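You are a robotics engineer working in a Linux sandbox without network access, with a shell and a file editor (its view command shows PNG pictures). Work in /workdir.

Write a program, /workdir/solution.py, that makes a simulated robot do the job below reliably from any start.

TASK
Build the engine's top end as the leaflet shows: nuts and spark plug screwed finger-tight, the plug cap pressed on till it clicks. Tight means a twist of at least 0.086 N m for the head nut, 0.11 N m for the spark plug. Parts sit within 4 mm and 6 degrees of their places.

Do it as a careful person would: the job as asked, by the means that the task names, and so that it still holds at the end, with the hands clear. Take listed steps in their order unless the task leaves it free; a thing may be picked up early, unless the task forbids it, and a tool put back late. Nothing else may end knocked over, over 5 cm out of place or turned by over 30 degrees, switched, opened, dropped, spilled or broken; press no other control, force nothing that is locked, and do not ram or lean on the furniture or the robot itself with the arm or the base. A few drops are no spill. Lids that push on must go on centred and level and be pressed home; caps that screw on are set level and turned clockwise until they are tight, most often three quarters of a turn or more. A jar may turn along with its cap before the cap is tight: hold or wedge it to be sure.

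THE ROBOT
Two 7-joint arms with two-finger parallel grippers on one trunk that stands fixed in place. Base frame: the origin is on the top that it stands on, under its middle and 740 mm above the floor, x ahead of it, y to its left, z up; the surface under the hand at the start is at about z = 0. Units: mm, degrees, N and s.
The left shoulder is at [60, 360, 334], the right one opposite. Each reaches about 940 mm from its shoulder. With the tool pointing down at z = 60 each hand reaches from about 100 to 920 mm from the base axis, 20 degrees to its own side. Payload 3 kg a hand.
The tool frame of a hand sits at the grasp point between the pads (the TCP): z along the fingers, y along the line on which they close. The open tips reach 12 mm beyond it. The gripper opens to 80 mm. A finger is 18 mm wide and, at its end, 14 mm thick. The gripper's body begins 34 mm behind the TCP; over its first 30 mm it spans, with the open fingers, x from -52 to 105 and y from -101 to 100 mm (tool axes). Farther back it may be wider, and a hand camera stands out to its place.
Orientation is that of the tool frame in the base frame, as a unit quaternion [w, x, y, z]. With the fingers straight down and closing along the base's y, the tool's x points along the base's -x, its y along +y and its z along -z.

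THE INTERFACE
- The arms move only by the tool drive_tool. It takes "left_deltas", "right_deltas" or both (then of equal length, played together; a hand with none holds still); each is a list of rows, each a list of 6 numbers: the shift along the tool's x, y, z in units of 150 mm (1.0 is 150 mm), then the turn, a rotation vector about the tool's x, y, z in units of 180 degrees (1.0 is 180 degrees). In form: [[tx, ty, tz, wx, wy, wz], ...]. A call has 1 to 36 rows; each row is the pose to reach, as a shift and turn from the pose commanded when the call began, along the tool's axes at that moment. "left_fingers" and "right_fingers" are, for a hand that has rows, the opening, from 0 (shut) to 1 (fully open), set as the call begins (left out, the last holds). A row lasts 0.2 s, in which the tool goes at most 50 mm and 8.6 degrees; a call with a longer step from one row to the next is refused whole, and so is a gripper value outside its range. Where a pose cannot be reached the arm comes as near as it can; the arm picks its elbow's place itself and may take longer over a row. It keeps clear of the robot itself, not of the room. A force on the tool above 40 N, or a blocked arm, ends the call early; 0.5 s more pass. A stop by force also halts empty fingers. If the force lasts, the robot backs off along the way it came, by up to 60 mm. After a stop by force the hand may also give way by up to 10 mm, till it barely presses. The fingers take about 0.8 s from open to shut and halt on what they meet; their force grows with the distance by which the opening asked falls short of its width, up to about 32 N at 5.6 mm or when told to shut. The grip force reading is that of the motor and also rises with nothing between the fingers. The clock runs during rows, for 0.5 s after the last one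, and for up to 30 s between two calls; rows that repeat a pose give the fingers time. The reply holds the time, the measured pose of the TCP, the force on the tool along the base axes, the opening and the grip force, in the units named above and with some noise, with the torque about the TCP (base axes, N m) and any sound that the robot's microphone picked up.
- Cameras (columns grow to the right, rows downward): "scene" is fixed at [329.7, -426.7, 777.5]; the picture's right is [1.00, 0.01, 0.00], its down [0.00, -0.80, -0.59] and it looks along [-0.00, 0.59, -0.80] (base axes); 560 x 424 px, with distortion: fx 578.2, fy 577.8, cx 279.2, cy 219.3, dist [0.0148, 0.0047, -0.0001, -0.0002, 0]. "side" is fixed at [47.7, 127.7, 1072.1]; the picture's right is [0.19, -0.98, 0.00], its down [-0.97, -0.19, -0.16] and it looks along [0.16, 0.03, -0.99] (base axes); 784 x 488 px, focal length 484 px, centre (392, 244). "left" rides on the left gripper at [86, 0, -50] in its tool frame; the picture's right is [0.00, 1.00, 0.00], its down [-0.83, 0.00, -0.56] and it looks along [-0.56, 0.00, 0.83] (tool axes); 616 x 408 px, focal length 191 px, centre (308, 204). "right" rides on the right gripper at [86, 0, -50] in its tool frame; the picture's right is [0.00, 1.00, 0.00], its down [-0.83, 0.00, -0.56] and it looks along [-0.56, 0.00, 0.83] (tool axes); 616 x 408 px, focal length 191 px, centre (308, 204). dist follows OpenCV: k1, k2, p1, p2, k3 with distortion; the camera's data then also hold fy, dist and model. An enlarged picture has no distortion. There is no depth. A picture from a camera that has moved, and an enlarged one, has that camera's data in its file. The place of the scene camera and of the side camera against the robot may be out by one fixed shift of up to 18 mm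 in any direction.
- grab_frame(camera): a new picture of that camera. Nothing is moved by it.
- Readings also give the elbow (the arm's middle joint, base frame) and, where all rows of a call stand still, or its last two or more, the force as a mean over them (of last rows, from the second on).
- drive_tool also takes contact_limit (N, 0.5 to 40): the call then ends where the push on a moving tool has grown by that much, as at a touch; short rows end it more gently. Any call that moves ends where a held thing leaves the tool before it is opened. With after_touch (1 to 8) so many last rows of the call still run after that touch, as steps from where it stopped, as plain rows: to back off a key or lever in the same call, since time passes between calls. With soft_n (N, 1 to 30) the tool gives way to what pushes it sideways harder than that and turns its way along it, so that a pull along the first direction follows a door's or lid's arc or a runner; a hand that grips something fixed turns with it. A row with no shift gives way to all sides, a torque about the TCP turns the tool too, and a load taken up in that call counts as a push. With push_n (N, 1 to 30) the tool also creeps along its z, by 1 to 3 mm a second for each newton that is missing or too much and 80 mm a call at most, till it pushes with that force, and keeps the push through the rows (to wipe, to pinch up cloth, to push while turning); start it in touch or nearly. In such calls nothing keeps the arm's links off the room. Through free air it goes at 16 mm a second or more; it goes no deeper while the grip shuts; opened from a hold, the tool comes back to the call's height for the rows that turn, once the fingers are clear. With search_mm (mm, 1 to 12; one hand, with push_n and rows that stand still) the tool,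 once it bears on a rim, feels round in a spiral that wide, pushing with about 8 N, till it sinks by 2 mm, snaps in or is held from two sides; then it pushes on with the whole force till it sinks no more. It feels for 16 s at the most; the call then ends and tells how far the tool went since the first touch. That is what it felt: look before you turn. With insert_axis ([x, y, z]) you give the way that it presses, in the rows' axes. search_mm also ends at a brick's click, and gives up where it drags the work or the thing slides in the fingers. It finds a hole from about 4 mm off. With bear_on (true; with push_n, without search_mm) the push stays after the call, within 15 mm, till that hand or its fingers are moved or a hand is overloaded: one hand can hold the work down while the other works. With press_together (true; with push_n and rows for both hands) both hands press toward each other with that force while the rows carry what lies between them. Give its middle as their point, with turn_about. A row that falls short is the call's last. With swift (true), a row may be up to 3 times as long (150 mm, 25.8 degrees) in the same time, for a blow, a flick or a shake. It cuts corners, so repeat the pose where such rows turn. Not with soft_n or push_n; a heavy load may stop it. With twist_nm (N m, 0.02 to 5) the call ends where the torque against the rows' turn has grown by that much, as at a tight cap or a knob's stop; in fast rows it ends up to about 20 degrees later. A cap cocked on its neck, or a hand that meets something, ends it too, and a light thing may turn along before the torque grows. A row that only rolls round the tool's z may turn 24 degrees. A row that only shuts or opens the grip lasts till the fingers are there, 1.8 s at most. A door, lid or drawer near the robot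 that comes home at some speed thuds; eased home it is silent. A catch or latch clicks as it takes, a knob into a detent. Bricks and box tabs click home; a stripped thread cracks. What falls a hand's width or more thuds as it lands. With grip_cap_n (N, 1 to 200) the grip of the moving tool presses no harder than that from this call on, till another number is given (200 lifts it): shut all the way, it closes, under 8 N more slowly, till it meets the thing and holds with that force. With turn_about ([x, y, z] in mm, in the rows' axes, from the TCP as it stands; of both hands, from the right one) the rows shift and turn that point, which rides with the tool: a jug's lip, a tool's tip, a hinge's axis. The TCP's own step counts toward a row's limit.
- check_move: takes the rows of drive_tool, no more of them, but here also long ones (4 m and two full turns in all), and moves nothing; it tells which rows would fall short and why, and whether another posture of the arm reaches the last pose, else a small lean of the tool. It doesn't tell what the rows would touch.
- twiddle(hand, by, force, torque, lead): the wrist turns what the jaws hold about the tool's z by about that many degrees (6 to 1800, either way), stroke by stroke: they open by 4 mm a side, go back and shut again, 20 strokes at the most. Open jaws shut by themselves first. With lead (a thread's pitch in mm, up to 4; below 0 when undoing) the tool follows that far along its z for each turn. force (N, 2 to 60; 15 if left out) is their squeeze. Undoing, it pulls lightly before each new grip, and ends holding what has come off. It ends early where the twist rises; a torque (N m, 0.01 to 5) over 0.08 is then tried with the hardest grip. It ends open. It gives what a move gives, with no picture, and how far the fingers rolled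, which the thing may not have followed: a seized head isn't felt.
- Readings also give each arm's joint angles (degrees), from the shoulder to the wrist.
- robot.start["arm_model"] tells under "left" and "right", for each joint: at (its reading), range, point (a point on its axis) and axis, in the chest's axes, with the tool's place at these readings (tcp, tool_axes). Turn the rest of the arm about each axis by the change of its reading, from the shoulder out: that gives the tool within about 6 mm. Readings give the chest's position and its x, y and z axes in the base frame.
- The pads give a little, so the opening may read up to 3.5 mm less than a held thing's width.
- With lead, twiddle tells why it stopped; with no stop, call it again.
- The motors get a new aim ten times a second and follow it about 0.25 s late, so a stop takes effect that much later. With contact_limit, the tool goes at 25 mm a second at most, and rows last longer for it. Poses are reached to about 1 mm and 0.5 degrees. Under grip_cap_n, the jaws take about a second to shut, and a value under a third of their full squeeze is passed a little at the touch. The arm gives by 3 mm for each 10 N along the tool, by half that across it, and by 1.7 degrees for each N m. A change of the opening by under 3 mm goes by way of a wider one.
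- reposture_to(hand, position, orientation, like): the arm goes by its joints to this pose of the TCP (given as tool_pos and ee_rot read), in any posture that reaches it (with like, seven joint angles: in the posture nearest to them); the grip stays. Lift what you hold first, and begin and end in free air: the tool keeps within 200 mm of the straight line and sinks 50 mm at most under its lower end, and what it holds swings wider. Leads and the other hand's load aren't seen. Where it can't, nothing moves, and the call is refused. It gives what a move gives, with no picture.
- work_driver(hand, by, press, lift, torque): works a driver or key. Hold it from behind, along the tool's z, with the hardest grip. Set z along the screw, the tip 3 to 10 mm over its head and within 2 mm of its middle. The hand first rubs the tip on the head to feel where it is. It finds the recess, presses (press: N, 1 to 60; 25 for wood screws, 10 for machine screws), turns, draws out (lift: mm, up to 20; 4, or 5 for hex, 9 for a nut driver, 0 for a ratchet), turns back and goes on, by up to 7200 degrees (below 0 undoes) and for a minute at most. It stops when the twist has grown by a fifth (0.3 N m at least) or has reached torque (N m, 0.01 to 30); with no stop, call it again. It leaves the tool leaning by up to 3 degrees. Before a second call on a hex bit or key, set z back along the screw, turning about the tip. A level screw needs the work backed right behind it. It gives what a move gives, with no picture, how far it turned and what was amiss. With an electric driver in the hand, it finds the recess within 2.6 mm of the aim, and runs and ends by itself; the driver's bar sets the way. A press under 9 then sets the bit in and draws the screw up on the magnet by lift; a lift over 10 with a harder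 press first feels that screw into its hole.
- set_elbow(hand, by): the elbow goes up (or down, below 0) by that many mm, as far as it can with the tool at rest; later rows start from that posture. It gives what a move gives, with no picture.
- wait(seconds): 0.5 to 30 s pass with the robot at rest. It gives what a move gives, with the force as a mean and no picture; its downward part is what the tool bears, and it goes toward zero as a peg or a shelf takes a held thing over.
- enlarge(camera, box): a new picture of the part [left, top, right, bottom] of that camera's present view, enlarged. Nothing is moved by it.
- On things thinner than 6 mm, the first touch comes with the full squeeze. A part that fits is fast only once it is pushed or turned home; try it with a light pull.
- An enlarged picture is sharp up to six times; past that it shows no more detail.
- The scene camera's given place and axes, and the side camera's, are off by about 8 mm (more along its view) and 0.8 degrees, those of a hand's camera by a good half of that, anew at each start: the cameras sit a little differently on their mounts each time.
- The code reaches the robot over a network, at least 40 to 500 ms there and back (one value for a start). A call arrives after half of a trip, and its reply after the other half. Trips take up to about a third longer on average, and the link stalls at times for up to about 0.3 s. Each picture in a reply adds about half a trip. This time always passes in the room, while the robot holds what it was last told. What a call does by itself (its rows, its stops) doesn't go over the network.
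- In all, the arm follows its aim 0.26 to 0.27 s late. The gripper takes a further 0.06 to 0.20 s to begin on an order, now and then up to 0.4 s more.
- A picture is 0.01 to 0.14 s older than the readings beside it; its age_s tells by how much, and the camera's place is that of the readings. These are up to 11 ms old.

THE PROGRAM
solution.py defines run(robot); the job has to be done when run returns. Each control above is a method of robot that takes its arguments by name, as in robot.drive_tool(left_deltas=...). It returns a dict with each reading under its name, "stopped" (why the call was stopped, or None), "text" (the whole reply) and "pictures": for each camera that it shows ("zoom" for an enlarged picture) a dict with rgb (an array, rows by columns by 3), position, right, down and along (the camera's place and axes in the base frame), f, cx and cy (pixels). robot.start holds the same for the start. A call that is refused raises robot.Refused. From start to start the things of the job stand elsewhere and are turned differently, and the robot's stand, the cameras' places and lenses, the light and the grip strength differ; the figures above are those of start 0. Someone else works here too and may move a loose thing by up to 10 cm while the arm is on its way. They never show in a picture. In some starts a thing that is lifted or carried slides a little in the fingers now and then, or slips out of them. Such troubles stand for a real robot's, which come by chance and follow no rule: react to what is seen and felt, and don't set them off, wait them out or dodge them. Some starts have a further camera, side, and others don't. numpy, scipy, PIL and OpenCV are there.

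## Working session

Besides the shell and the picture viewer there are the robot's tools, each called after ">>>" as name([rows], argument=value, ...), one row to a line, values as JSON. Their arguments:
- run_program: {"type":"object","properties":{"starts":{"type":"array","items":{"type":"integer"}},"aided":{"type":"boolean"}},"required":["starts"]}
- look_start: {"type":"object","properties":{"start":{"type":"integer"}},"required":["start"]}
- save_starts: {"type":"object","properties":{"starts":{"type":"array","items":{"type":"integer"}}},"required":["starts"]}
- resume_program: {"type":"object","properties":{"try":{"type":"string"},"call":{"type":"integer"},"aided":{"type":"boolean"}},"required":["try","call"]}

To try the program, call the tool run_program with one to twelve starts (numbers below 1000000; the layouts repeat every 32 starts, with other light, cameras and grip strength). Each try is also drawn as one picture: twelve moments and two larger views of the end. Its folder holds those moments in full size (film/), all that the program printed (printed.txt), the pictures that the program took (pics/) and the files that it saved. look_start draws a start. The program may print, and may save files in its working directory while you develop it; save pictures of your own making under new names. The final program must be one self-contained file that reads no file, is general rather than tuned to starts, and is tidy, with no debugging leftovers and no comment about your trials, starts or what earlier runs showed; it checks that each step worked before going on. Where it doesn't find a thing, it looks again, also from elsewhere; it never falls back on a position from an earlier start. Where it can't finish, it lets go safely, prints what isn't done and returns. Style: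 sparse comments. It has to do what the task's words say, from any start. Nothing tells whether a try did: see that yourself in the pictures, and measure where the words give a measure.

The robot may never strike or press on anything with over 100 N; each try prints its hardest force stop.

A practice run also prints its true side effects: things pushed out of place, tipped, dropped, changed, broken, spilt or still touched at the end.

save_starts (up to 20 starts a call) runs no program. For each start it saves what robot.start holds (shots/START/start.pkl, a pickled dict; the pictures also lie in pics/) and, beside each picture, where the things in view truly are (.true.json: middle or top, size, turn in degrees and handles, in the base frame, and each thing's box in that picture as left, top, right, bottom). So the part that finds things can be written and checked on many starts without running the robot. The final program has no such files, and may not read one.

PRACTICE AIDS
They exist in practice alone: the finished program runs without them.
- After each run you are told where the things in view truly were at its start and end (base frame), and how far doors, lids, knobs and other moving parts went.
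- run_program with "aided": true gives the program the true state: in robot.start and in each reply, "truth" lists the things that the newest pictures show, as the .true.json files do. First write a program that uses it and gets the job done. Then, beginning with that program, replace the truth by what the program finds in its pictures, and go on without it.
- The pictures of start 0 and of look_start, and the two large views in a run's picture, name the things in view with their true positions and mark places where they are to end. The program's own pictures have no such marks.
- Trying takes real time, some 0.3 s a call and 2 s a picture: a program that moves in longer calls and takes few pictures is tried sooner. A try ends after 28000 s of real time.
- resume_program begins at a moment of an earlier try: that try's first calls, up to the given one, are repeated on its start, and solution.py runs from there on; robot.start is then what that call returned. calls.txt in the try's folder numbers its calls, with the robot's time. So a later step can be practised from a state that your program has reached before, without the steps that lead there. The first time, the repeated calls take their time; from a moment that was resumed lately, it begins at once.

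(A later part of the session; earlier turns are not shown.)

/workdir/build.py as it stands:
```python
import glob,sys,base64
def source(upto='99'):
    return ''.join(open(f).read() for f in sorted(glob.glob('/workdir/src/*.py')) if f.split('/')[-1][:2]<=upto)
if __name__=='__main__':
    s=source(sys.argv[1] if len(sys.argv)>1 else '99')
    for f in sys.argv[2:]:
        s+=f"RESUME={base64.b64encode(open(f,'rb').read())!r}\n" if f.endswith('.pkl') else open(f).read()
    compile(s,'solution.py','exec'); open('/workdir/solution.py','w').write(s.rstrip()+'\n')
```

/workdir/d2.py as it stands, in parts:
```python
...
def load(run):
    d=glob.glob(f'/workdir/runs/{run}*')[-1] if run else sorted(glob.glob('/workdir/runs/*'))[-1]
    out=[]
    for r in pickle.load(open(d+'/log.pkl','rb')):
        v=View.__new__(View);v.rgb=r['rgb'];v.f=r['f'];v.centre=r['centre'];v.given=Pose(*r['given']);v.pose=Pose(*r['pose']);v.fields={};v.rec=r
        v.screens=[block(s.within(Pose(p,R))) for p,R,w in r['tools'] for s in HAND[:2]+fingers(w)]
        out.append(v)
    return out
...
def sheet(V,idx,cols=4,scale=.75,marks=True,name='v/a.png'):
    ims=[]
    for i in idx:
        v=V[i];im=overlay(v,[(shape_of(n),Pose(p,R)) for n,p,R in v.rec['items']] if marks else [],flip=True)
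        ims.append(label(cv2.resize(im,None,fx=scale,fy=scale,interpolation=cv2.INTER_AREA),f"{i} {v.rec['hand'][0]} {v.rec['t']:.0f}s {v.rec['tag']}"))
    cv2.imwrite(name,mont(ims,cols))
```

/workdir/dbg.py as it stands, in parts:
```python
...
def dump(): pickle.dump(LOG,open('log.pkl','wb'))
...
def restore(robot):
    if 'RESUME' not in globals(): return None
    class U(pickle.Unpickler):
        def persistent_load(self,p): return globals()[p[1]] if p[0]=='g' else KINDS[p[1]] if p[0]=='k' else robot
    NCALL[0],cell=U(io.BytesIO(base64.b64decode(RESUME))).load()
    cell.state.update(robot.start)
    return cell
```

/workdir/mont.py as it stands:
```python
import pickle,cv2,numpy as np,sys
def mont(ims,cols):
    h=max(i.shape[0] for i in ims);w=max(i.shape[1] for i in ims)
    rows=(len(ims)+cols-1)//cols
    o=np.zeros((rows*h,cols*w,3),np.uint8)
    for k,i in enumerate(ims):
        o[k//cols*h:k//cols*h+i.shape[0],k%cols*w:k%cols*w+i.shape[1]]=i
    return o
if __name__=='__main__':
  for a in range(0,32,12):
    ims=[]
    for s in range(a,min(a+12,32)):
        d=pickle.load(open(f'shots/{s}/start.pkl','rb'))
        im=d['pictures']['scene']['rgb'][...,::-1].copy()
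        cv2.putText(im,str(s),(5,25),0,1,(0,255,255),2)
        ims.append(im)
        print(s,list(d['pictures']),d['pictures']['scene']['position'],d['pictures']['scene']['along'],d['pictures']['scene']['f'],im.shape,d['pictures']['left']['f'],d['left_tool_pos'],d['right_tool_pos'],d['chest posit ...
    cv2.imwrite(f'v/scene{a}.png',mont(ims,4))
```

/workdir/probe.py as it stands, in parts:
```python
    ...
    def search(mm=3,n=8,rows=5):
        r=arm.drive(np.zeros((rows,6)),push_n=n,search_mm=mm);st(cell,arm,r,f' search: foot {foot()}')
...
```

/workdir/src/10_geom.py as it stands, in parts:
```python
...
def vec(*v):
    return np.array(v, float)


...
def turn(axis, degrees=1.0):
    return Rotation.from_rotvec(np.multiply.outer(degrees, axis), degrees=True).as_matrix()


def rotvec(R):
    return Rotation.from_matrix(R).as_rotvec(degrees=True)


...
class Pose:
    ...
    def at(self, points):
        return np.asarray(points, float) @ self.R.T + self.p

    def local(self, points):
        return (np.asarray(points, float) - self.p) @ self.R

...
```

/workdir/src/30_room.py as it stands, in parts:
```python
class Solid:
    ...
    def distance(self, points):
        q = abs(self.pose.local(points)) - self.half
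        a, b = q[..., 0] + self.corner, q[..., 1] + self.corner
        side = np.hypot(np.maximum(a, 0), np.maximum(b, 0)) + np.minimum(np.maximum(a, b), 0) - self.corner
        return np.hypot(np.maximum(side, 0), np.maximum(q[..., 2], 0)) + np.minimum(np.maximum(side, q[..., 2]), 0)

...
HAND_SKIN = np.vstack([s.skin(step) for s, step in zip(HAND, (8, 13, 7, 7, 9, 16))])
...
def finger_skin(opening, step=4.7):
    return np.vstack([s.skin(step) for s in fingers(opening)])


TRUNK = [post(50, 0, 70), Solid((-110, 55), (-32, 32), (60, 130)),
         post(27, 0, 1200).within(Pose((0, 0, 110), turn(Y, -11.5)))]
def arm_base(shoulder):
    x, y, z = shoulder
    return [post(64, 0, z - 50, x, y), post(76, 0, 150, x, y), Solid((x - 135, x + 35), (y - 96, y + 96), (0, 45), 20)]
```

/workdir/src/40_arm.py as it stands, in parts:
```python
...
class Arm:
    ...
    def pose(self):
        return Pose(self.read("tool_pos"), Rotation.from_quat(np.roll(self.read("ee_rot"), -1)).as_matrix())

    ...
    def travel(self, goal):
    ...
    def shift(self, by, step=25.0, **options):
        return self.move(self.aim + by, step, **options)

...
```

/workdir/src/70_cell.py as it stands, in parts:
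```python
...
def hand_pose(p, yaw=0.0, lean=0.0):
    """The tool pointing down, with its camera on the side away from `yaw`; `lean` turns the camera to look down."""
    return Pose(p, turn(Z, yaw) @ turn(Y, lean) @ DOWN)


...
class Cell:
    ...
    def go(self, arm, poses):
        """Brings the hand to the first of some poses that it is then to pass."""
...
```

View /workdir/runs/012_start26/film.png

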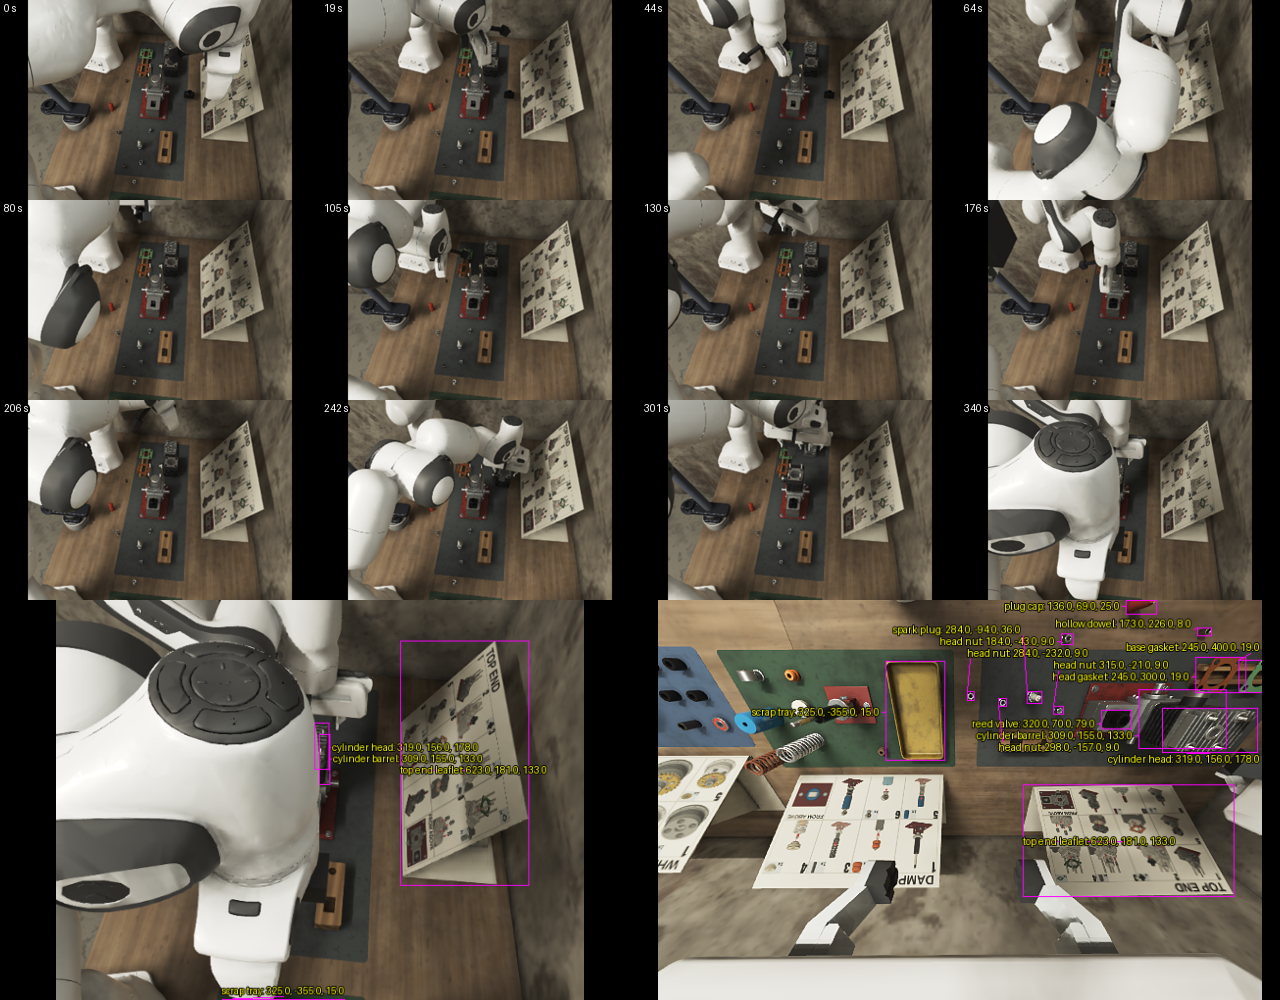

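>>> resume_program(try="012_start26", call=65, aided=true)

```text
start 26: the program ran to its end; ended at 102 s after 3 calls; force stops 0; side effects: none; picture: runs/013_start26/film.png
truly, at the start (base frame, mm): hollow dowel middle [173.0, 226.0, 8.0], turned 127.0 degrees; hollow dowel middle [236.0, -177.0, 8.0], turned -12.0 degrees; base gasket middle [245.0, 400.0, 19.0], turned -90.0 degrees; head gasket middle [245.0, 300.0, 19.0], turned -90.0 degrees; cylinder barrel middle [365.0, 316.0, 33.0], turned -90.0 degrees; cylinder head middle [366.0, 458.0, 12.0], turned 90.0 degrees; reed valve middle [471.0, 164.0, 25.0], turned 177.0 degrees; head nut middle [315.0, -21.0, 9.0], turned 124.0 degrees; head nut middle [184.0, -43.0, 9.0], turned -13.0 degrees; head nut middle [284.0, -232.0, 9.0], turned 130.0 degrees; head nut middle [298.0, -157.0, 9.0], turned -93.0 degrees; spark plug middle [284.0, -94.0, 36.0], turned 36.0 degrees; plug cap middle [136.0, 69.0, 25.0], turned -23.0 degrees; top end leaflet middle [623.0, 181.0, 133.0], turned -89.0 degrees
truly, at the end (base frame, mm): hollow dowel middle [173.0, 226.0, 8.0], turned 127.0 degrees; hollow dowel middle [236.0, -177.0, 8.0], turned -12.0 degrees; base gasket middle [245.0, 400.0, 19.0], turned -90.0 degrees; head gasket middle [245.0, 300.0, 19.0], turned -90.0 degrees; cylinder barrel middle [365.0, 316.0, 33.0], turned -90.0 degrees; cylinder head middle [366.0, 458.0, 12.0], turned 90.0 degrees; reed valve middle [320.0, 70.0, 79.0], turned -90.0 degrees; head nut middle [315.0, -21.0, 9.0], turned 124.0 degrees; head nut middle [184.0, -43.0, 9.0], turned -13.0 degrees; head nut middle [284.0, -232.0, 9.0], turned 130.0 degrees; head nut middle [298.0, -157.0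, 9.0], turned -93.0 degrees; spark plug middle [284.0, -94.0, 36.0], turned 36.0 degrees; plug cap middle [136.0, 69.0, 25.0], turned -23.0 degrees; top end leaflet middle [623.0, 181.0, 133.0], turned -89.0 degrees
time_s: 101.7
left_tool_pos: [238.5, 295.0, 696.9]
left_ee_rot: [-0.001, 0.0, 1.0, 0.0]
left_wrist_force: [0.6, 1.4, -0.1]
left_ft_torque: [-0.01, 0.01, 0.0]
left_grip_width: 79.7
left_gripper_force: 0.0
left_joint angles: [20.0, -44.9, 0.0, 99.9, 0.0, 125.1, 20.0]
left_elbow: [-96.9, 414.1, 618.2]
right_tool_pos: [173.0, 225.2, 118.9]
right_ee_rot: [-0.001, 0.998, 0.062, -0.001]
right_wrist_force: [-0.2, -0.4, -0.5]
right_ft_torque: [0.01, 0.0, 0.0]
right_grip_width: 23.5
right_gripper_force: 0.1
right_joint angles: [76.8, 25.7, 2.2, 117.4, -1.3, 36.8, -107.2]
right_elbow: [105.5, -149.8, 583.7]
right hand out of reach, approached as far as the arm can: row 7 (row 7: the arm would meet the robot's body; short by 33.0 mm and 0.0 degrees)
right joints allow a turn about the tool's z of: [140.0, -110.0]
chest position: [-0.2, 0.1, 334.0]
chest axes: [[1.0, 0.0, 0.0], [0.0, 1.0, 0.0], [0.0, 0.0, 1.0]]
[ 20.  -44.9   0.   99.9   0.  125.1  20. ] [  76.8   25.7    2.2  117.4   -1.3   36.8 -107.2] [173.  225.2 118.9] [  -0.17    0.17 -172.89]
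right hand would fall short: row 1, 2, 3, 4, 5, 6, 7, 8, 9, 10 (row 1: the arm would meet the robot's body; short by 10.0 mm and 0.0 degrees; no clear posture reaches the last pose from here; it does with the tool turned by [-2.0, 15.0, 0.0] degrees about the base axes)
```

```bash
cd /workdir && cat > p2.py <<'E'
import re
def run(robot):
    cell=restore(robot);L,R=cell.arms
    R.aim=R.pose;L.aim=L.pose
    R.shift(Z*200)
    L.travel(vec(-45,-50,0,50,0,180,0))
    cell.go(R,[hand_pose((350,0,350),0)])
    cell.go(R,[hand_pose((350,0,350),0)])
    print(L.q,R.q,L.pose.p)
    def ask(arm,poses):
        rows=[np.r_[arm.aim.local(p.p)/150,rotvec(arm.aim.R.T@p.R)/180].tolist() for p in poses]
        t=robot.check_move(**{arm.side+'_deltas':rows})['text']
        m=re.search(r'fall short: row (\d+).*?\(row \d+: (.*?);',t)
        return (int(m[1])-1,m[2]) if m else (None,t[:60])
    for yaw in (0,90,180,-90):
      for az in (0,-45,-90):
        out=[]
        for z in (20,70,120,170,250,350,450):
            d=turn(Z,az)@X;rs=np.linspace(310,80,35)
            ps=[hand_pose(vec(60,360,z)+d*r,yaw) for r in rs]
            k,why=ask(R,[hand_pose((380,200,z),yaw)]+ps)
            out.append(f"z{z}:{rs[k-1]:.0f}{'' if 'body' in why else '('+why[-25:]+')'}" if k else f'z{z}:{k}{why}')
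        print('yaw',yaw,'az',az,*out)
    for yaw in (0,90,180,-90):
      for az in (0,45,-45):
        out=[]
        for z in (20,70,120,170,250,350,450):
            d=turn(Z,az)@X;rs=np.linspace(260,30,35)
            ps=[hand_pose(vec(0,0,z)+d*r,yaw) for r in rs]
            k,why=ask(R,[hand_pose((380,0,z),yaw)]+ps)
            out.append(f"z{z}:{rs[k-1]:.0f}{'' if 'body' in why else '('+why[-25:]+')'}" if k else f'z{z}:{k}{why}')
        print('pole yaw',yaw,'az',az,*out)
E
python3 build.py 89 dbg.py runs/012_start26/ck_59_1.pkl p2.py
```

```text
(no output)
```

>>> resume_program(try="012_start26", call=65)

```text
start 26: the program crashed; ended at 107 s after 3 calls; force stops 0; side effects: none; picture: runs/014_start26/film.png
truly, at the start (base frame, mm): hollow dowel middle [173.0, 226.0, 8.0], turned 127.0 degrees; hollow dowel middle [236.0, -177.0, 8.0], turned -12.0 degrees; base gasket middle [245.0, 400.0, 19.0], turned -90.0 degrees; head gasket middle [245.0, 300.0, 19.0], turned -90.0 degrees; cylinder barrel middle [365.0, 316.0, 33.0], turned -90.0 degrees; cylinder head middle [366.0, 458.0, 12.0], turned 90.0 degrees; reed valve middle [471.0, 164.0, 25.0], turned 177.0 degrees; head nut middle [315.0, -21.0, 9.0], turned 124.0 degrees; head nut middle [184.0, -43.0, 9.0], turned -13.0 degrees; head nut middle [284.0, -232.0, 9.0], turned 130.0 degrees; head nut middle [298.0, -157.0, 9.0], turned -93.0 degrees; spark plug middle [284.0, -94.0, 36.0], turned 36.0 degrees; plug cap middle [136.0, 69.0, 25.0], turned -23.0 degrees; top end leaflet middle [623.0, 181.0, 133.0], turned -89.0 degrees
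truly, at the end (base frame, mm): hollow dowel middle [173.0, 226.0, 8.0], turned 127.0 degrees; hollow dowel middle [236.0, -177.0, 8.0], turned -12.0 degrees; base gasket middle [245.0, 400.0, 19.0], turned -90.0 degrees; head gasket middle [245.0, 300.0, 19.0], turned -90.0 degrees; cylinder barrel middle [365.0, 316.0, 33.0], turned -90.0 degrees; cylinder head middle [366.0, 458.0, 12.0], turned 90.0 degrees; reed valve middle [320.0, 70.0, 79.0], turned -90.0 degrees; head nut middle [315.0, -21.0, 9.0], turned 124.0 degrees; head nut middle [184.0, -43.0, 9.0], turned -13.0 degrees; head nut middle [284.0, -232.0, 9.0], turned 130.0 degrees; head nut middle [298.0, -157.0, 9.0], turned -93.0 degrees; spark plug middle [284.0, -94.0, 36.0], turned 36.0 degrees; plug cap middle [136.0, 69.0, 25.0], turned -23.0 degrees
Traceback (most recent call last):
  File "solution.py", line 1028, in run
    L.travel(vec(-45,-50,0,50,0,180,0))
    ~~~~~~~~^^^^^^^^^^^^^^^^^^^^^^^^^^^
  File "solution.py", line 365, in travel
    reply = self.cell.call("reposture_to", hand=self.side, position=pose.p.tolist(), like=q.tolist(),
  File "solution.py", line 1004, in call
    return _call(self,control,**a)
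  File "solution.py", line 730, in call
    raise Failed(f"{control} was refused: {refusal}") from None
<run_path>.Failed: reposture_to was refused: it found no way there; nothing moved
```

```bash
cd /workdir && cat runs/014*/printed.txt
```

```text
Traceback (most recent call last):
  File "solution.py", line 1028, in run
    L.travel(vec(-45,-50,0,50,0,180,0))
    ~~~~~~~~^^^^^^^^^^^^^^^^^^^^^^^^^^^
  File "solution.py", line 365, in travel
    reply = self.cell.call("reposture_to", hand=self.side, position=pose.p.tolist(), like=q.tolist(),
  File "solution.py", line 1004, in call
    return _call(self,control,**a)
  File "solution.py", line 730, in call
    raise Failed(f"{control} was refused: {refusal}") from None
<run_path>.Failed: reposture_to was refused: it found no way there; nothing moved
```

```bash
cd /workdir && sed -i 's/    L.travel(vec(-45,-50,0,50,0,180,0))//' p2.py && python3 build.py 89 dbg.py runs/012_start26/ck_59_1.pkl p2.py
```

```text
(no output)
```

>>> resume_program(try="012_start26", call=65)

```text
start 26: the program ran to its end; ended at 132 s after 174 calls; force stops 0; side effects: none; picture: runs/015_start26/film.png
truly, at the start (base frame, mm): hollow dowel middle [173.0, 226.0, 8.0], turned 127.0 degrees; hollow dowel middle [236.0, -177.0, 8.0], turned -12.0 degrees; base gasket middle [245.0, 400.0, 19.0], turned -90.0 degrees; head gasket middle [245.0, 300.0, 19.0], turned -90.0 degrees; cylinder barrel middle [365.0, 316.0, 33.0], turned -90.0 degrees; cylinder head middle [366.0, 458.0, 12.0], turned 90.0 degrees; reed valve middle [471.0, 164.0, 25.0], turned 177.0 degrees; head nut middle [315.0, -21.0, 9.0], turned 124.0 degrees; head nut middle [184.0, -43.0, 9.0], turned -13.0 degrees; head nut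 middle [284.0, -232.0, 9.0], turned 130.0 degrees; head nut middle [298.0, -157.0, 9.0], turned -93.0 degrees; spark plug middle [284.0, -94.0, 36.0], turned 36.0 degrees; plug cap middle [136.0, 69.0, 25.0], turned -23.0 degrees; top end leaflet middle [623.0, 181.0, 133.0], turned -89.0 degrees
truly, at the end (base frame, mm): hollow dowel middle [173.0, 226.0, 8.0], turned 127.0 degrees; hollow dowel middle [236.0, -177.0, 8.0], turned -12.0 degrees; base gasket middle [245.0, 400.0, 19.0], turned -90.0 degrees; head gasket middle [245.0, 300.0, 19.0], turned -90.0 degrees; cylinder barrel middle [365.0, 316.0, 33.0], turned -90.0 degrees; cylinder head middle [366.0, 458.0, 12.0], turned 90.0 degrees; reed valve middle [320.0, 70.0, 79.0], turned -90.0 degrees; head nut middle [315.0, -21.0, 9.0], turned 124.0 degrees; head nut middle [184.0, -43.0, 9.0], turned -13.0 degrees; head nut middle [284.0, -232.0, 9.0], turned 130.0 degrees; head nut middle [298.0, -157.0, 9.0], turned -93.0 degrees; spark plug middle [284.0, -94.0, 36.0], turned 36.0 degrees; plug cap middle [136.0, 69.0, 25.0], turned -23.0 degrees; top end leaflet middle [623.0, 181.0, 133.0], turned -89.0 degrees
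meet the robot's body
yaw 180 az -90 z20:0the arm would meet the robot's body z70:0the arm would meet the robot's body z120:0the arm would meet the robot's body z170:0the arm would meet the robot's body z250:0the arm would meet the robot's body z350:0the arm would meet the robot's body z450:0the arm would meet the robot's body
yaw -90 az 0 z20:310 z70:310 z120:310 z170:310 z250:310 z350:310(nd (1 is at the shoulder)) z450:0the arm would meet the other arm
yaw -90 az -45 z20:283 z70:296 z120:310 z170:310 z250:310 z350:310 z450:0the arm would meet the other arm
yaw -90 az -90 z20:310 z70:310 z120:310 z170:310 z250:310 z350:310 z450:0the arm would meet the other arm
pole yaw 0 az 0 z20:138 z70:111 z120:104 z170:91 z250:77 z350:50 z450:30
pole yaw 0 az 45 z20:77 z70:57 z120:37 z170:30 z250:37 z350:37 z450:30
pole yaw 0 az -45 z20:131 z70:260(nd (1 is at the shoulder)) z120:260(nd (1 is at the shoulder)) z170:260 z250:91 z350:37 z450:37
pole yaw 90 az 0 z20:131 z70:111 z120:98 z170:91 z250:71 z350:50 z450:30
pole yaw 90 az 45 z20:77 z70:57 z120:50 z170:50 z250:50 z350:44 z450:30
pole yaw 90 az -45 z20:77 z70:260(nd (1 is at the shoulder)) z120:260(nd (1 is at the shoulder)) z170:260 z250:91 z350:44 z450:30
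pole yaw 180 az 0 z20:0the arm would meet the robot's body z70:0the arm would meet the robot's body z120:0the arm would meet the robot's body z170:0the arm would meet the robot's body z250:0the arm would meet the robot's body z350:0the arm would meet the robot's body z450:0the arm would meet the robot's body
pole yaw 180 az 45 z20:0the arm would meet the robot's body z70:0the arm would meet the robot's body z120:0the arm would meet the robot's body z170:0the arm would meet the robot's body z250:0the arm would meet the robot's body z350:0the arm would meet the robot's body z450:0the arm would meet the robot's body
pole yaw 180 az -45 z20:0the arm would meet the robot's body z70:0the arm would meet the robot's body z120:0the arm would meet the robot's body z170:0the arm would meet the robot's body z250:0the arm would meet the robot's body z350:0the arm would meet the robot's body z450:0the arm would meet the robot's body
pole yaw -90 az 0 z20:145 z70:152 z120:165 z170:165 z250:159 z350:145 z450:131
pole yaw -90 az 45 z20:260 z70:260 z120:260 z170:260 z250:260 z350:260 z450:260
pole yaw -90 az -45 z20:131 z70:260(nd (1 is at the shoulder)) z120:260(nd (1 is at the shoulder)) z170:260(nd (1 is at the shoulder)) z250:118(nd (1 is at the shoulder)) z350:98 z450:77
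```

```bash
cd /workdir && cat runs/015*/printed.txt
```

```text
[ 20.  -44.9   0.   99.9   0.  125.2  20. ] [ 54.  -15.5  -2.6 133.   -0.9  62.3  51.8] [238.4 295.  696.9]
yaw 0 az 0 z20:209 z70:202 z120:175( would meet the other arm) z170:175( would meet the other arm) z250:188( would meet the other arm) z350:310(the arm is stretched) z450:310( would meet the other arm)
yaw 0 az -45 z20:161 z70:161 z120:134 z170:121( would meet the other arm) z250:168( would meet the other arm) z350:148( would meet the other arm) z450:256( would meet the other arm)
yaw 0 az -90 z20:310 z70:256 z120:175( would meet the other arm) z170:283 z250:229( would meet the other arm) z350:215( would meet the other arm) z450:Noneevery row is in reach
yaw 90 az 0 z20:202 z70:202 z120:168( would meet the other arm) z170:168( would meet the other arm) z250:181( would meet the other arm) z350:310(the arm is stretched) z450:310( would meet the other arm)
yaw 90 az -45 z20:161 z70:161 z120:141( would meet the other arm) z170:141( would meet the other arm) z250:168( would meet the other arm) z350:154( would meet the other arm) z450:256( would meet the other arm)
yaw 90 az -90 z20:310 z70:168( would meet the other arm) z120:175( would meet the other arm) z170:175( would meet the other arm) z250:181( would meet the other arm) z350:168( would meet the other arm) z450:Noneevery row is in reach
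yaw 180 az 0 z20:0the arm would meet the robot's body z70:0the arm would meet the robot's body z120:0the arm would meet the robot's body z170:0the arm would meet the robot's body z250:0the arm would meet the robot's body z350:0the arm would meet the robot's body z450:0the arm would meet the robot's body
yaw 180 az -45 z20:0the arm would meet the robot's body z70:0the arm would meet the robot's body z120:0the arm would meet the robot's body z170:0the arm would meet the robot's body z250:0the arm would meet the robot's body z350:0the arm would meet the robot's body z450:0the arm would meet the robot's body
yaw 180 az -90 z20:0the arm would meet the robot's body z70:0the arm would meet the robot's body z120:0the arm would meet the robot's body z170:0the arm would meet the robot's body z250:0the arm would meet the robot's body z350:0the arm would meet the robot's body z450:0the arm would meet the robot's body
yaw -90 az 0 z20:310 z70:310 z120:310 z170:310 z250:310 z350:310(nd (1 is at the shoulder)) z450:0the arm would meet the other arm
yaw -90 az -45 z20:283 z70:296 z120:310 z170:310 z250:310 z350:310 z450:0the arm would meet the other arm
yaw -90 az -90 z20:310 z70:310 z120:310 z170:310 z250:310 z350:310 z450:0the arm would meet the other arm
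pole yaw 0 az 0 z20:138 z70:111 z120:104 z170:91 z250:77 z350:50 z450:30
pole yaw 0 az 45 z20:77 z70:57 z120:37 z170:30 z250:37 z350:37 z450:30
pole yaw 0 az -45 z20:131 z70:260(nd (1 is at the shoulder)) z120:260(nd (1 is at the shoulder)) z170:260 z250:91 z350:37 z450:37
pole yaw 90 az 0 z20:131 z70:111 z120:98 z170:91 z250:71 z350:50 z450:30
pole yaw 90 az 45 z20:77 z70:57 z120:50 z170:50 z250:50 z350:44 z450:30
pole yaw 90 az -45 z20:77 z70:260(nd (1 is at the shoulder)) z120:260(nd (1 is at the shoulder)) z170:260 z250:91 z350:44 z450:30
pole yaw 180 az 0 z20:0the arm would meet the robot's body z70:0the arm would meet the robot's body z120:0the arm would meet the robot's body z170:0the arm would meet the robot's body z250:0the arm would meet the robot's body z350:0the arm would meet the robot's body z450:0the arm would meet the robot's body
pole yaw 180 az 45 z20:0the arm would meet the robot's body z70:0the arm would meet the robot's body z120:0the arm would meet the robot's body z170:0the arm would meet the robot's body z250:0the arm would meet the robot's body z350:0the arm would meet the robot's body z450:0the arm would meet the robot's body
pole yaw 180 az -45 z20:0the arm would meet the robot's body z70:0the arm would meet the robot's body z120:0the arm would meet the robot's body z170:0the arm would meet the robot's body z250:0the arm would meet the robot's body z350:0the arm would meet the robot's body z450:0the arm would meet the robot's body
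pole yaw -90 az 0 z20:145 z70:152 z120:165 z170:165 z250:159 z350:145 z450:131
pole yaw -90 az 45 z20:260 z70:260 z120:260 z170:260 z250:260 z350:260 z450:260
pole yaw -90 az -45 z20:131 z70:260(nd (1 is at the shoulder)) z120:260(nd (1 is at the shoulder)) z170:260(nd (1 is at the shoulder)) z250:118(nd (1 is at the shoulder)) z350:98 z450:77
```

```bash
cd /workdir && cat > p2.py <<'E'
import re
def run(robot):
    cell=restore(robot);L,R=cell.arms
    R.aim=R.pose;L.aim=L.pose
    R.shift(Z*200)
    cell.go(R,[hand_pose((350,0,350),90)])
    rng=np.random.default_rng(0);OUT=[]
    def ask(arm,poses):
        rows=[np.r_[arm.aim.local(p.p)/150,rotvec(arm.aim.R.T@p.R)/180].tolist() for p in poses]
        t=robot.check_move(**{arm.side+'_deltas':rows})['text']
        m=re.search(r'fall short: row (\d+).*?\(row \d+: (.*?);',t)
        return (int(m[1])-1,m[2]) if m else (None,t[:60])
    def scan(arm,c,az,z,yaw,lean,r0,r1,y0,via):
        d=turn(Z,az)@X;ps=[hand_pose(vec(*c,z)+d*r,yaw,lean) for r in np.linspace(r0,r1,34)]
        k,why=ask(arm,[hand_pose((*via,z+60),(yaw+y0)/2),hand_pose((*via,z),yaw,lean)]+ps)
        if k and k>2: OUT.append((arm.side,c,az,z,yaw,lean,ps[k-3].p,ps[k-2].p,why))
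    print(R.q)
    for i in range(260):
        scan(R,(60,360),rng.uniform(-75,20),rng.choice([17,27,45,68,100,140]),rng.uniform(-20,200),rng.choice([0,0,-20,20,35]),250,110,90,(330,200))
    for i in range(140):
        scan(R,(0,0),rng.uniform(-10,80),rng.choice([17,27,45,68,100,140]),rng.uniform(-60,170),rng.choice([0,0,-20,20,35]),210,50,90,(330,100))
    cell.go(R,[hand_pose((300,-450,400),0)])
    cell.go(L,[hand_pose((400,300,350),0)]);print(L.q)
    for i in range(260):
        scan(L,(60,360),rng.uniform(-90,90),rng.choice([17,27,45,68,100]),rng.uniform(-170,170),rng.choice([0,0,-20,20,35]),290,110,0,(400,360))
    for i in range(140):
        scan(L,(0,0),rng.uniform(-70,70),rng.choice([17,27,45,68,100,140]),rng.uniform(-200,60),rng.choice([0,0,-20,20,35]),210,50,0,(330,0))
    pickle.dump(OUT,open('body.pkl','wb'))
E
python3 build.py 89 dbg.py runs/012_start26/ck_59_1.pkl p2.py
```

```text
(no output)
```

>>> resume_program(try="012_start26", call=65)

```text
start 26: the program ran to its end; ended at 206 s after 810 calls; force stops 0; side effects: none; picture: runs/016_start26/film.png
truly, at the start (base frame, mm): hollow dowel middle [173.0, 226.0, 8.0], turned 127.0 degrees; hollow dowel middle [236.0, -177.0, 8.0], turned -12.0 degrees; base gasket middle [245.0, 400.0, 19.0], turned -90.0 degrees; head gasket middle [245.0, 300.0, 19.0], turned -90.0 degrees; cylinder barrel middle [365.0, 316.0, 33.0], turned -90.0 degrees; cylinder head middle [366.0, 458.0, 12.0], turned 90.0 degrees; reed valve middle [471.0, 164.0, 25.0], turned 177.0 degrees; head nut middle [315.0, -21.0, 9.0], turned 124.0 degrees; head nut middle [184.0, -43.0, 9.0], turned -13.0 degrees; head nut middle [284.0, -232.0, 9.0], turned 130.0 degrees; head nut middle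 [298.0, -157.0, 9.0], turned -93.0 degrees; spark plug middle [284.0, -94.0, 36.0], turned 36.0 degrees; plug cap middle [136.0, 69.0, 25.0], turned -23.0 degrees; top end leaflet middle [623.0, 181.0, 133.0], turned -89.0 degrees
truly, at the end (base frame, mm): hollow dowel middle [173.0, 226.0, 8.0], turned 127.0 degrees; hollow dowel middle [236.0, -177.0, 8.0], turned -12.0 degrees; base gasket middle [245.0, 400.0, 19.0], turned -90.0 degrees; head gasket middle [245.0, 300.0, 19.0], turned -90.0 degrees; cylinder barrel middle [365.0, 316.0, 33.0], turned -90.0 degrees; cylinder head middle [366.0, 458.0, 12.0], turned 90.0 degrees; reed valve middle [320.0, 70.0, 79.0], turned -90.0 degrees; head nut middle [315.0, -21.0, 9.0], turned 124.0 degrees; head nut middle [184.0, -43.0, 9.0], turned -13.0 degrees; head nut middle [284.0, -232.0, 9.0], turned 130.0 degrees; head nut middle [298.0, -157.0, 9.0], turned -93.0 degrees; spark plug middle [284.0, -94.0, 36.0], turned 36.0 degrees; plug cap middle [136.0, 69.0, 25.0], turned -23.0 degrees; top end leaflet middle [623.0, 181.0, 133.0], turned -89.0 degrees; new spring middle [385.0, -630.0, 59.0], turned -90.0 degrees; scrap tray middle [325.0, -355.0, 15.0], turned -90.0 degrees
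[ 60.8 -15.7  -9.  132.9  -2.7  62.5 -36.7]
[  6.3 -37.8   3.4 151.2   2.1  66.6   8.1]
```

```bash
cd /workdir; cat runs/016*/printed.txt; python3 - <<'E'
import pickle,collections
O=pickle.load(open('runs/016_start26/body.pkl','rb'))
for k,v in collections.Counter((o[0],o[1],o[-1]) for o in O).most_common(): print(k,v)
E
```

```text
[ 60.8 -15.7  -9.  132.9  -2.7  62.5 -36.7]
[  6.3 -37.8   3.4 151.2   2.1  66.6   8.1]
('right', (60, 360), "the arm would meet the robot's body") 159
('left', (60, 360), "the arm would meet the robot's body") 129
('right', (0, 0), "the arm would meet the robot's body") 104
('left', (0, 0), "the arm would meet the robot's body") 92
('left', (60, 360), 'joint 4 at its end (1 is at the shoulder)') 62
('right', (60, 360), 'the arm would meet the other arm') 54
('left', (60, 360), 'joint 4, 6 at its end (1 is at the shoulder)') 10
('left', (60, 360), 'joint 2, 4 at its end (1 is at the shoulder)') 7
('left', (60, 360), 'joint 1, 4 at its end (1 is at the shoulder)') 4
('left', (60, 360), 'joint 4, 7 at its end (1 is at the shoulder)') 4
('left', (60, 360), 'joint 4, 5 at its end (1 is at the shoulder)') 1
('left', (60, 360), 'joint 1, 5 at its end (1 is at the shoulder)') 1
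```

```bash
cd /workdir && cat > t2.py <<'E'
from d2 import *
import matplotlib; matplotlib.use('Agg')
E
python3 -c "import matplotlib" ; cat > t2.py <<'E'
from d2 import *
O=pickle.load(open('runs/016_start26/body.pkl','rb'))
for side in ('right','left'):
  for c in ((60,360),(0,0)):
    for why in ('body','other arm'):
      S=[o for o in O if o[0]==side and o[1]==c and why in o[-1]]
      if not S: continue
      room=arm_base((60,360,334)) if c[0] else TRUNK
      print(side,c,why)
      rows=[]
      for o in sorted(S,key=lambda o:(o[3],o[2])):
        P=hand_pose((o[6]+o[7])/2,o[4],o[5]);sk=np.vstack([HAND_SKIN,finger_skin(23)]);pts=P.at(sk)
        d=np.min([s.distance(pts) for s in room],0);k=d.argmin()
        rows.append((o[3],o[2],o[4],o[5],d[k],*sk[k],*(pts[k]-(*c,0))))
      rows=np.array(rows);print(np.percentile(rows[:,4],[0,10,25,50,75,90,100]))
      if len(sys.argv)>1: print(rows.round().astype(int)[::3])
E
python3 t2.py 1
```

```text
right (60, 360) body
[-10.82   7.32  12.16  18.48  22.78  25.52  44.36]
[[  17  -74   68    0    6  -22   78  -34  -23  -95   51]
 [  17  -68  171    0   16  -32 -102 -100   56  -73  117]
 [  17  -64  117  -20   25  -53   -3  -40   47  -90   73]
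 [  17  -59  -15   35   14  107   16  -38   13  -89  110]
 [  17  -45   38   35   21   22  102  -34   77  -58   57]
 [  17  -36  -11   35    9  107   16  -38   59  -61  110]
 [  17  -26  152    0   25  -53    3  -82   90  -46   99]
 [  17  -19   12   35   12  107   16  -38   75  -46  110]
 [  17   -6  195  -20   22  -53  -17  -40   98   -6   73]
 [  17    2   43  -20   -5   30   98 -138   66   26  136]
 [  27  -73  181   35   29  -22 -102  -42   24 -124   49]
 [  27  -62  138    0   23  -53  -17  -82   45  -88  109]
 [  27  -56  154   20   21  -30  -98 -150   85  -44  158]
 [  27  -50   40   35   23   22  102  -34   66  -74   67]
 [  27  -36  136   20   36  -30   23 -150   83  -74  158]
 [  27  -33   90   20    7  -30   98 -138   74  -38  146]
 [  27  -24  199   35    7  -30  -98 -150   73  -40  133]
 [  27  -13  186    0   23  -53  -17  -82   96  -23  109]
 [  27   -9  141  -20   22  -53   17  -40   97  -12   83]
 [  27   -6   58    0    9   32  102 -100   84    8  127]
 [  27    3   31  -20   21  107   16  -78   88  -41   64]
 [  27   10  117    0   18  -32  102 -100   93   15  127]
 [  45  -69   -5   35   14   22  102  -34   72  -54   85]
 [  45  -67  142  -20   22  -53  -17  -40   36  -91  101]
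 [  45  -61  133  -20   23  -53  -17  -40   55  -82  101]
 [  45  -57   16   35   17   22  102  -34   75  -55   85]
 [  45  -41   42    0   26   22  102  -65   70  -74  110]
 [  45  -39  197  -20   13  -22 -102  -34   89   -7   84]
 [  45  -35   71   35   27  -19  102  -77   97  -34   97]
 [  45  -29  151   35   44  -30    8 -150  103  -63  151]
 [  45  -21  150    0   24  -53   17  -82   90  -43  127]
 [  45  -19   12   20   18  107   16  -38   74  -58  117]
 [  45  -11  136    0   19  -32   76 -100   72  -62  145]
 [  68  -72  160   35   11  -30  -98 -125   13  -86  153]
 [  68  -68   22  -20   23  -15  102  -42   37  -92  112]
 [  68  -61   75    0    9  -32  102  -77  -10  -85  145]
 [  68  -43   79    0   13  -32  102  -77   44  -78  145]
 [  68  -29   -1   35   -3  107   16  -38   44  -43  161]
 [  68  -19   66    0   22   19  102  -77   90  -40  145]
 [  68  -14  -11    0   26  107   16  -78  101  -16  146]
 [  68   -7  200  -20   22  -53  -17  -40   97  -13  124]
 [  68   18   50  -20   22  107   16  -78   94  -27  105]
 [ 100  -61  142    0   23  -53  -17  -47   44  -89  147]
 [ 100  -56   60   35   16  -32  102  -88   69  -60  154]
 [ 100  -46  123    0   24  -53   17  -47   64  -76  147]
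 [ 100  -41   51  -20   23  -22  102  -42   77  -63  147]
 [ 100  -30   14    0   18   32  102  -65   85   10  165]
 [ 100  -20   96    0   19  -22  102  -50   77  -54  150]
 [ 100   -3  109  -20   16  -22  102  -34   85  -37  139]
 [ 100    1   -9    0   13  107  -16  -45   89    2  145]
 [ 100   10   13    0   14  107   10  -45   88   20  145]
 [ 140  -41   96  -20   21  -22   86  -34   11  -84  179]
 [ 140  -21   24   20   12  107   16  -38   34  -68  212]]
right (60, 360) other arm
[-24.34  -5.95   1.82  11.37  24.72  39.44  84.84]
[[  17  -25   87   35   29  -32  102 -100  105   -4   81]
 [  45  -74  129   20   51  -30  -83 -138   76 -100  164]
 [  68  -53  122   20   42  -53   17  -82   63 -100  127]
 [  68  -13  135    0   23  -32   76  -77   74  -66  145]
 [ 100  -31  154  -20    7  -53  -10  -40   72  -35  156]
 [ 100  -29  185   35   10  -30  -98 -150   72  -18  206]
 [ 100  -10   10    0   13  107   16  -45   82  -34  145]
 [ 140  -64  -20  -20   30   30   98 -150   53  -77  271]
 [ 140  -60   80    0    7  -32   89 -100  -16  -69  240]
 [ 140  -58  106    0   18  -53   17  -82   43  -70  222]
 [ 140  -39   31   20   -2   22  102  -34   60  -15  179]
 [ 140  -37    0    0   -3  107   16  -78   -3  -61  218]
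 [ 140  -25   29  -20  -24   30   98 -138   34  -20  259]
 [ 140  -21   66    0    1    7  102  -65   60  -25  205]
 [ 140  -15   16  -20    2  107   16  -51   48  -61  152]
 [ 140   -7   90    0    0  -19  102 -100   64    0  240]
 [ 140   -3  136  -20   21  -22   78  -34   64  -57  179]
 [ 140    7   11    0    9  107   16  -78   71   16  218]]
right (0, 0) body
[-31.93 -26.96 -24.   -19.47 -12.63  -1.89  59.08]
[[  17   -6   60   35  -11   22   86  -34   17   35   57]
 [  17   -3  -22    0  -18   94  -16  -78   37   14   95]
 [  17   13   88   35  -13   22  102  -34   15   31   57]
 [  17   16    3   20  -26  107  -16  -38    6    6   89]
 [  17   31  152   20  -26  -19  102  -88   29    4   93]
 [  17   38  -19   35   -7   22  -71  -50   48  -24   70]
 [  17   41   81  -20  -20   32   38 -100   32   12  100]
 [  27  -10   17   35  -25   74   16  -38   24   -7  101]
 [  27   -6  -45    0  -14   32  -38  -88   41  -13  115]
 [  27   13   69    0  -23   32   51  -77   30    9  104]
 [  27   19   90  -20  -25   19  102  -77   30    2   92]
 [  27   33    7  -20   -3  107  -16  -78   -3   47   64]
 [  27   46   98    0  -20   32  102  -77  -40   12  104]
 [  27   54  117   20   -4   22   78  -34    0   46   66]
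 [  27   66   60    0   -5  107  -16  -78   18   27  105]
 [  45    6  168  -20  -18  -53   17  -40   37   -1  101]
 [  45   21   44   35  -11   74   -3  -38   42   -4  119]
 [  45   47  -12    0  -20   32 -102  -65   34   -2  110]
 [  45   57  -40    0   11  -32 -102  -77   50   43  122]
 [  68  -10   80  -20  -25  -15   94  -34   26   -2  105]
 [  68   -2  105   20  -32  -22  102  -34   13    0   92]
 [  68   14  135    0  -26  -22   55  -34   29   -2  102]
 [  68   24  103   20  -21   22  102  -34   -1   11  107]
 [  68   41   45    0  -24  107  -16  -38   26   -8  106]
 [  68   66   93    0  -13   32   38 -100  -15   14  168]
 [ 100   -2  125    0  -23  -10   24   -6   32   -7  106]
 [ 100   14  135    0  -24  -10   29   -6   28    1  106]
 [ 100   31  126    0  -15  -15  102  -34    4    9  134]
 [ 100   46  -17  -20   21   22 -102  -42   67   49  132]
 [ 140   -8   64    0  -24   32  102  -65  -20    3  205]
 [ 140    7   17    0  -20  107   16  -38   -7   -3  178]
 [ 140   39  102    0  -24   32  102 -100  -27    3  240]
 [ 140   48  -48   20  -14    7 -102  -34   -3    8  174]
 [ 140   64  134  -20  -17   22  102  -34   -2    5  164]
 [ 140   67  -29   35  -22   22 -102  -34  -10   -2  180]]
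left (60, 360) body
[-14.05   3.81  10.    15.73  24.76  40.42 105.37]
[[  17  -84   99   20   34  -53  -10  -61   22 -127   56]
 [  17  -76  -96   20   26  107  -16  -38   39  -95   89]
 [  17  -70  -31    0   10  107   10  -38  -31  -95   55]
 [  17  -62   -1    0   16   32  102 -100   61  -69  117]
 [  17  -50   83   35    5  -30   98 -150   62  -52  123]
 [  17  -40  -62   35    9  107  -16  -38   71  -46  110]
 [  17  -32   -5    0   27  107   16  -78   65  -80   95]
 [  17  -22   50   35   13   22  102  -34   89    1   57]
 [  17   -9  168    0   22  -53    3  -82   96  -17   99]
 [  17    7  -52    0   13   32 -102 -100   88  -14  117]
 [  17   15  160    0   25  -32   89 -100   96  -32  117]
 [  17   42  -35   35   12   22 -102  -34   79   39   57]
 [  17   65 -119   20   42  -53  -10  -61   44  129   56]
 [  17   67 -157    0   10  -32  102 -100   75   42  117]
 [  17   74  -51    0   -3  -32 -102 -100  -14   72  117]
 [  17   77  -61    0    6  -22 -102  -34  -42   95   51]
 [  17   89  -13   20   -4  -22 -102  -34   11   88   41]
 [  27  -65 -118   20   33   22 -102  -34   -5 -120   66]
 [  27  -35 -106   35   14   22 -102  -34   47  -77   67]
 [  27  -10  -61    0   12   32 -102 -100   71  -53  127]
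 [  27   13  120   20   13  -32  102  -77   78   43   88]
 [  27   19  -20  -20   13   30  -98 -150   87    1  158]
 [  27   41 -162  -20   84  -53   17  -40  121  105   83]
 [  27   52   18  -20   23  107  -16  -65   20  118   51]
 [  27   61  114  -20    0   30   98 -138   38   67  146]
 [  27   83 -140    0   11  -32  102 -100   62   62  127]
 [  45  -75  -64  -20   30  107   16  -51   25 -122   57]
 [  45  -58  103    0   25  -53   17  -82   55  -84  127]
 [  45  -30 -137    0   17  -32 -102 -100   80  -48  145]
 [  45  -11   30  -20   31   30   98 -138  104    6  164]
 [  45   -1  -32    0   17  107  -16  -78   84   39  123]
 [  45   27  -85    0    7  -32 -102 -100   69   47  145]
 [  45   52  -61    0    2  -32 -102 -100   39   67  145]
 [  45   67   -8   35    9   22 -102  -34   57   63   85]
 [  45   76  -38   20    6  -32 -102 -100   35   74  128]
 [  45   87  115    0   13  107   16  -78   40   80  123]
 [  68  -30  -70   35   13  100  -16  -38   85  -20  157]
 [  68   11   -8   20   21  107  -16  -38   91   31  140]
 [  68   29  -28  -20   31   32 -102 -100   95   49  151]
 [  68   55  -69   20   25  -32 -102 -100   54   86  151]
 [ 100  -78  -92   20   46  107  -16  -38   29 -113  172]
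 [ 100  -22  141   20   57  -53   17  -82  125  -41  159]
 [ 100   46 -163  -20   95  -53   17  -40  118  124  156]]
left (0, 0) body
[-31.94 -27.12 -24.09 -20.05 -13.33  -6.06  32.23]
[[  17  -55 -152  -20  -16  -15 -102  -65   38  -16   83]
 [  17  -39   32    0  -11   22  102  -65   44  -18   82]
 [  17   -9   51    0  -12   32  102 -100   43   15  117]
 [  17    4 -132  -20  -10  -53  -17  -40   45  -10   73]
 [  17    6 -107  -20  -14  -22 -102  -34    5   32   56]
 [  17   24  -16    0  -25   32  -51  -77   30   -7   94]
 [  17   56 -100   35  -18  -30  -38 -138   16   13  112]
 [  27  -40 -128  -20  -24   -6 -102  -65   29   -8   90]
 [  27  -15 -179    0  -25  -53  -17  -75   30   -6  102]
 [  27   -8   38   20   -7   32   51  -65   48   23   99]
 [  27    7   28    0  -20   87   16  -78   35  -11  105]
 [  27   47  -75    0  -12  -32 -102  -88  -18   20  115]
 [  45  -63 -127    0  -20   32 -102  -65  -12  -12  110]
 [  45  -52  -29    0  -19  107   16  -65  -23  -13  110]
 [  45  -36  -81  -20  -24   32  -38  -77   31   -7  106]
 [  45  -17   33   20   -5   22   71  -34   46   27   84]
 [  45   -6 -158   35  -27  -32  -38  -88   24   -5   99]
 [  45   21 -158    0  -26  -53    3  -54   28    6   99]
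 [  45   34  -69   20  -25  -15 -102  -65   30    5  101]
 [  68  -59   33   20  -27  -15  102  -34   28   -4   95]
 [  68  -29  -21    0  -24  100   16  -38   18   -6  106]
 [  68  -19 -132    0  -28  -22  -78  -34   22    4  102]
 [  68   -4  -15    0  -24   87  -16  -38   27   -2  106]
 [  68   54 -101   35  -24  -53  -17  -82   31    4  105]
 [ 100    8  -91    0  -15  -15 -102  -34    7    2  134]
 [ 100   37 -117   20  -25  -30  -53 -138  -24    0  219]
 [ 140  -57   36    0   32    0  102  -34   23  -47  174]
 [ 140  -53  -79  -20  -22   30  -53 -112  -21   -2  235]
 [ 140  -29  -13   20  -24  107   16  -45  -21    2  219]
 [ 140   -8  -21    0  -15  107  -16  -38   -6    9  178]
 [ 140   48  -63   35  -18  -22 -102  -34    0    3  155]]Traceback (most recent call last):
  File "<string>", line 1, in <module>
    import matplotlib
ModuleNotFoundError: No module named 'matplotlib'
```

```bash
cd /workdir && python3 - <<'E'
from d2 import *
V=load('012')
for i,v in enumerate(V): print(i,v.rec['tag'],v.rec['hand'],end='; ')
idx=[i for i,v in enumerate(V) if v.rec['tag'].startswith('pick') and 'gasket' in v.rec['tag']]+[i for i,v in enumerate(V) if v.rec['tag'] in('align barrel','after barrel','pick head','align head','after head','after reed valve')]
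sheet(V,idx,4,.75,marks=False)
E
```

```text
0 cal right; 1 cal right; 2 cal right; 3 cal right; 4 cal right; 5 cal left; 6 cal left; 7 cal left; 8 cal left; 9 cal left; 10 pick reed valve right; 11 align reed valve right; 12 after reed valve right; 13 after reed valve right; 14 pick dowel right; 15 align dowel right; 16 after dowel right; 17 after dowel right; 18 pick dowel left; 19 align dowel left; 20 after dowel left; 21 after dowel left; 22 pick base gasket right; 23 align base gasket right; 24 after base gasket right; 25 after base gasket right; 26 pick barrel right; 27 pick barrel right; 28 pick barrel right; 29 pick barrel right; 30 pick barrel right; 31 align barrel right; 32 after barrel right; 33 after barrel right; 34 pick head gasket right; 35 align head gasket right; 36 after head gasket right; 37 after head gasket right; 38 pick head left; 39 align head left; 40 after head left; 41 after head left; 
```

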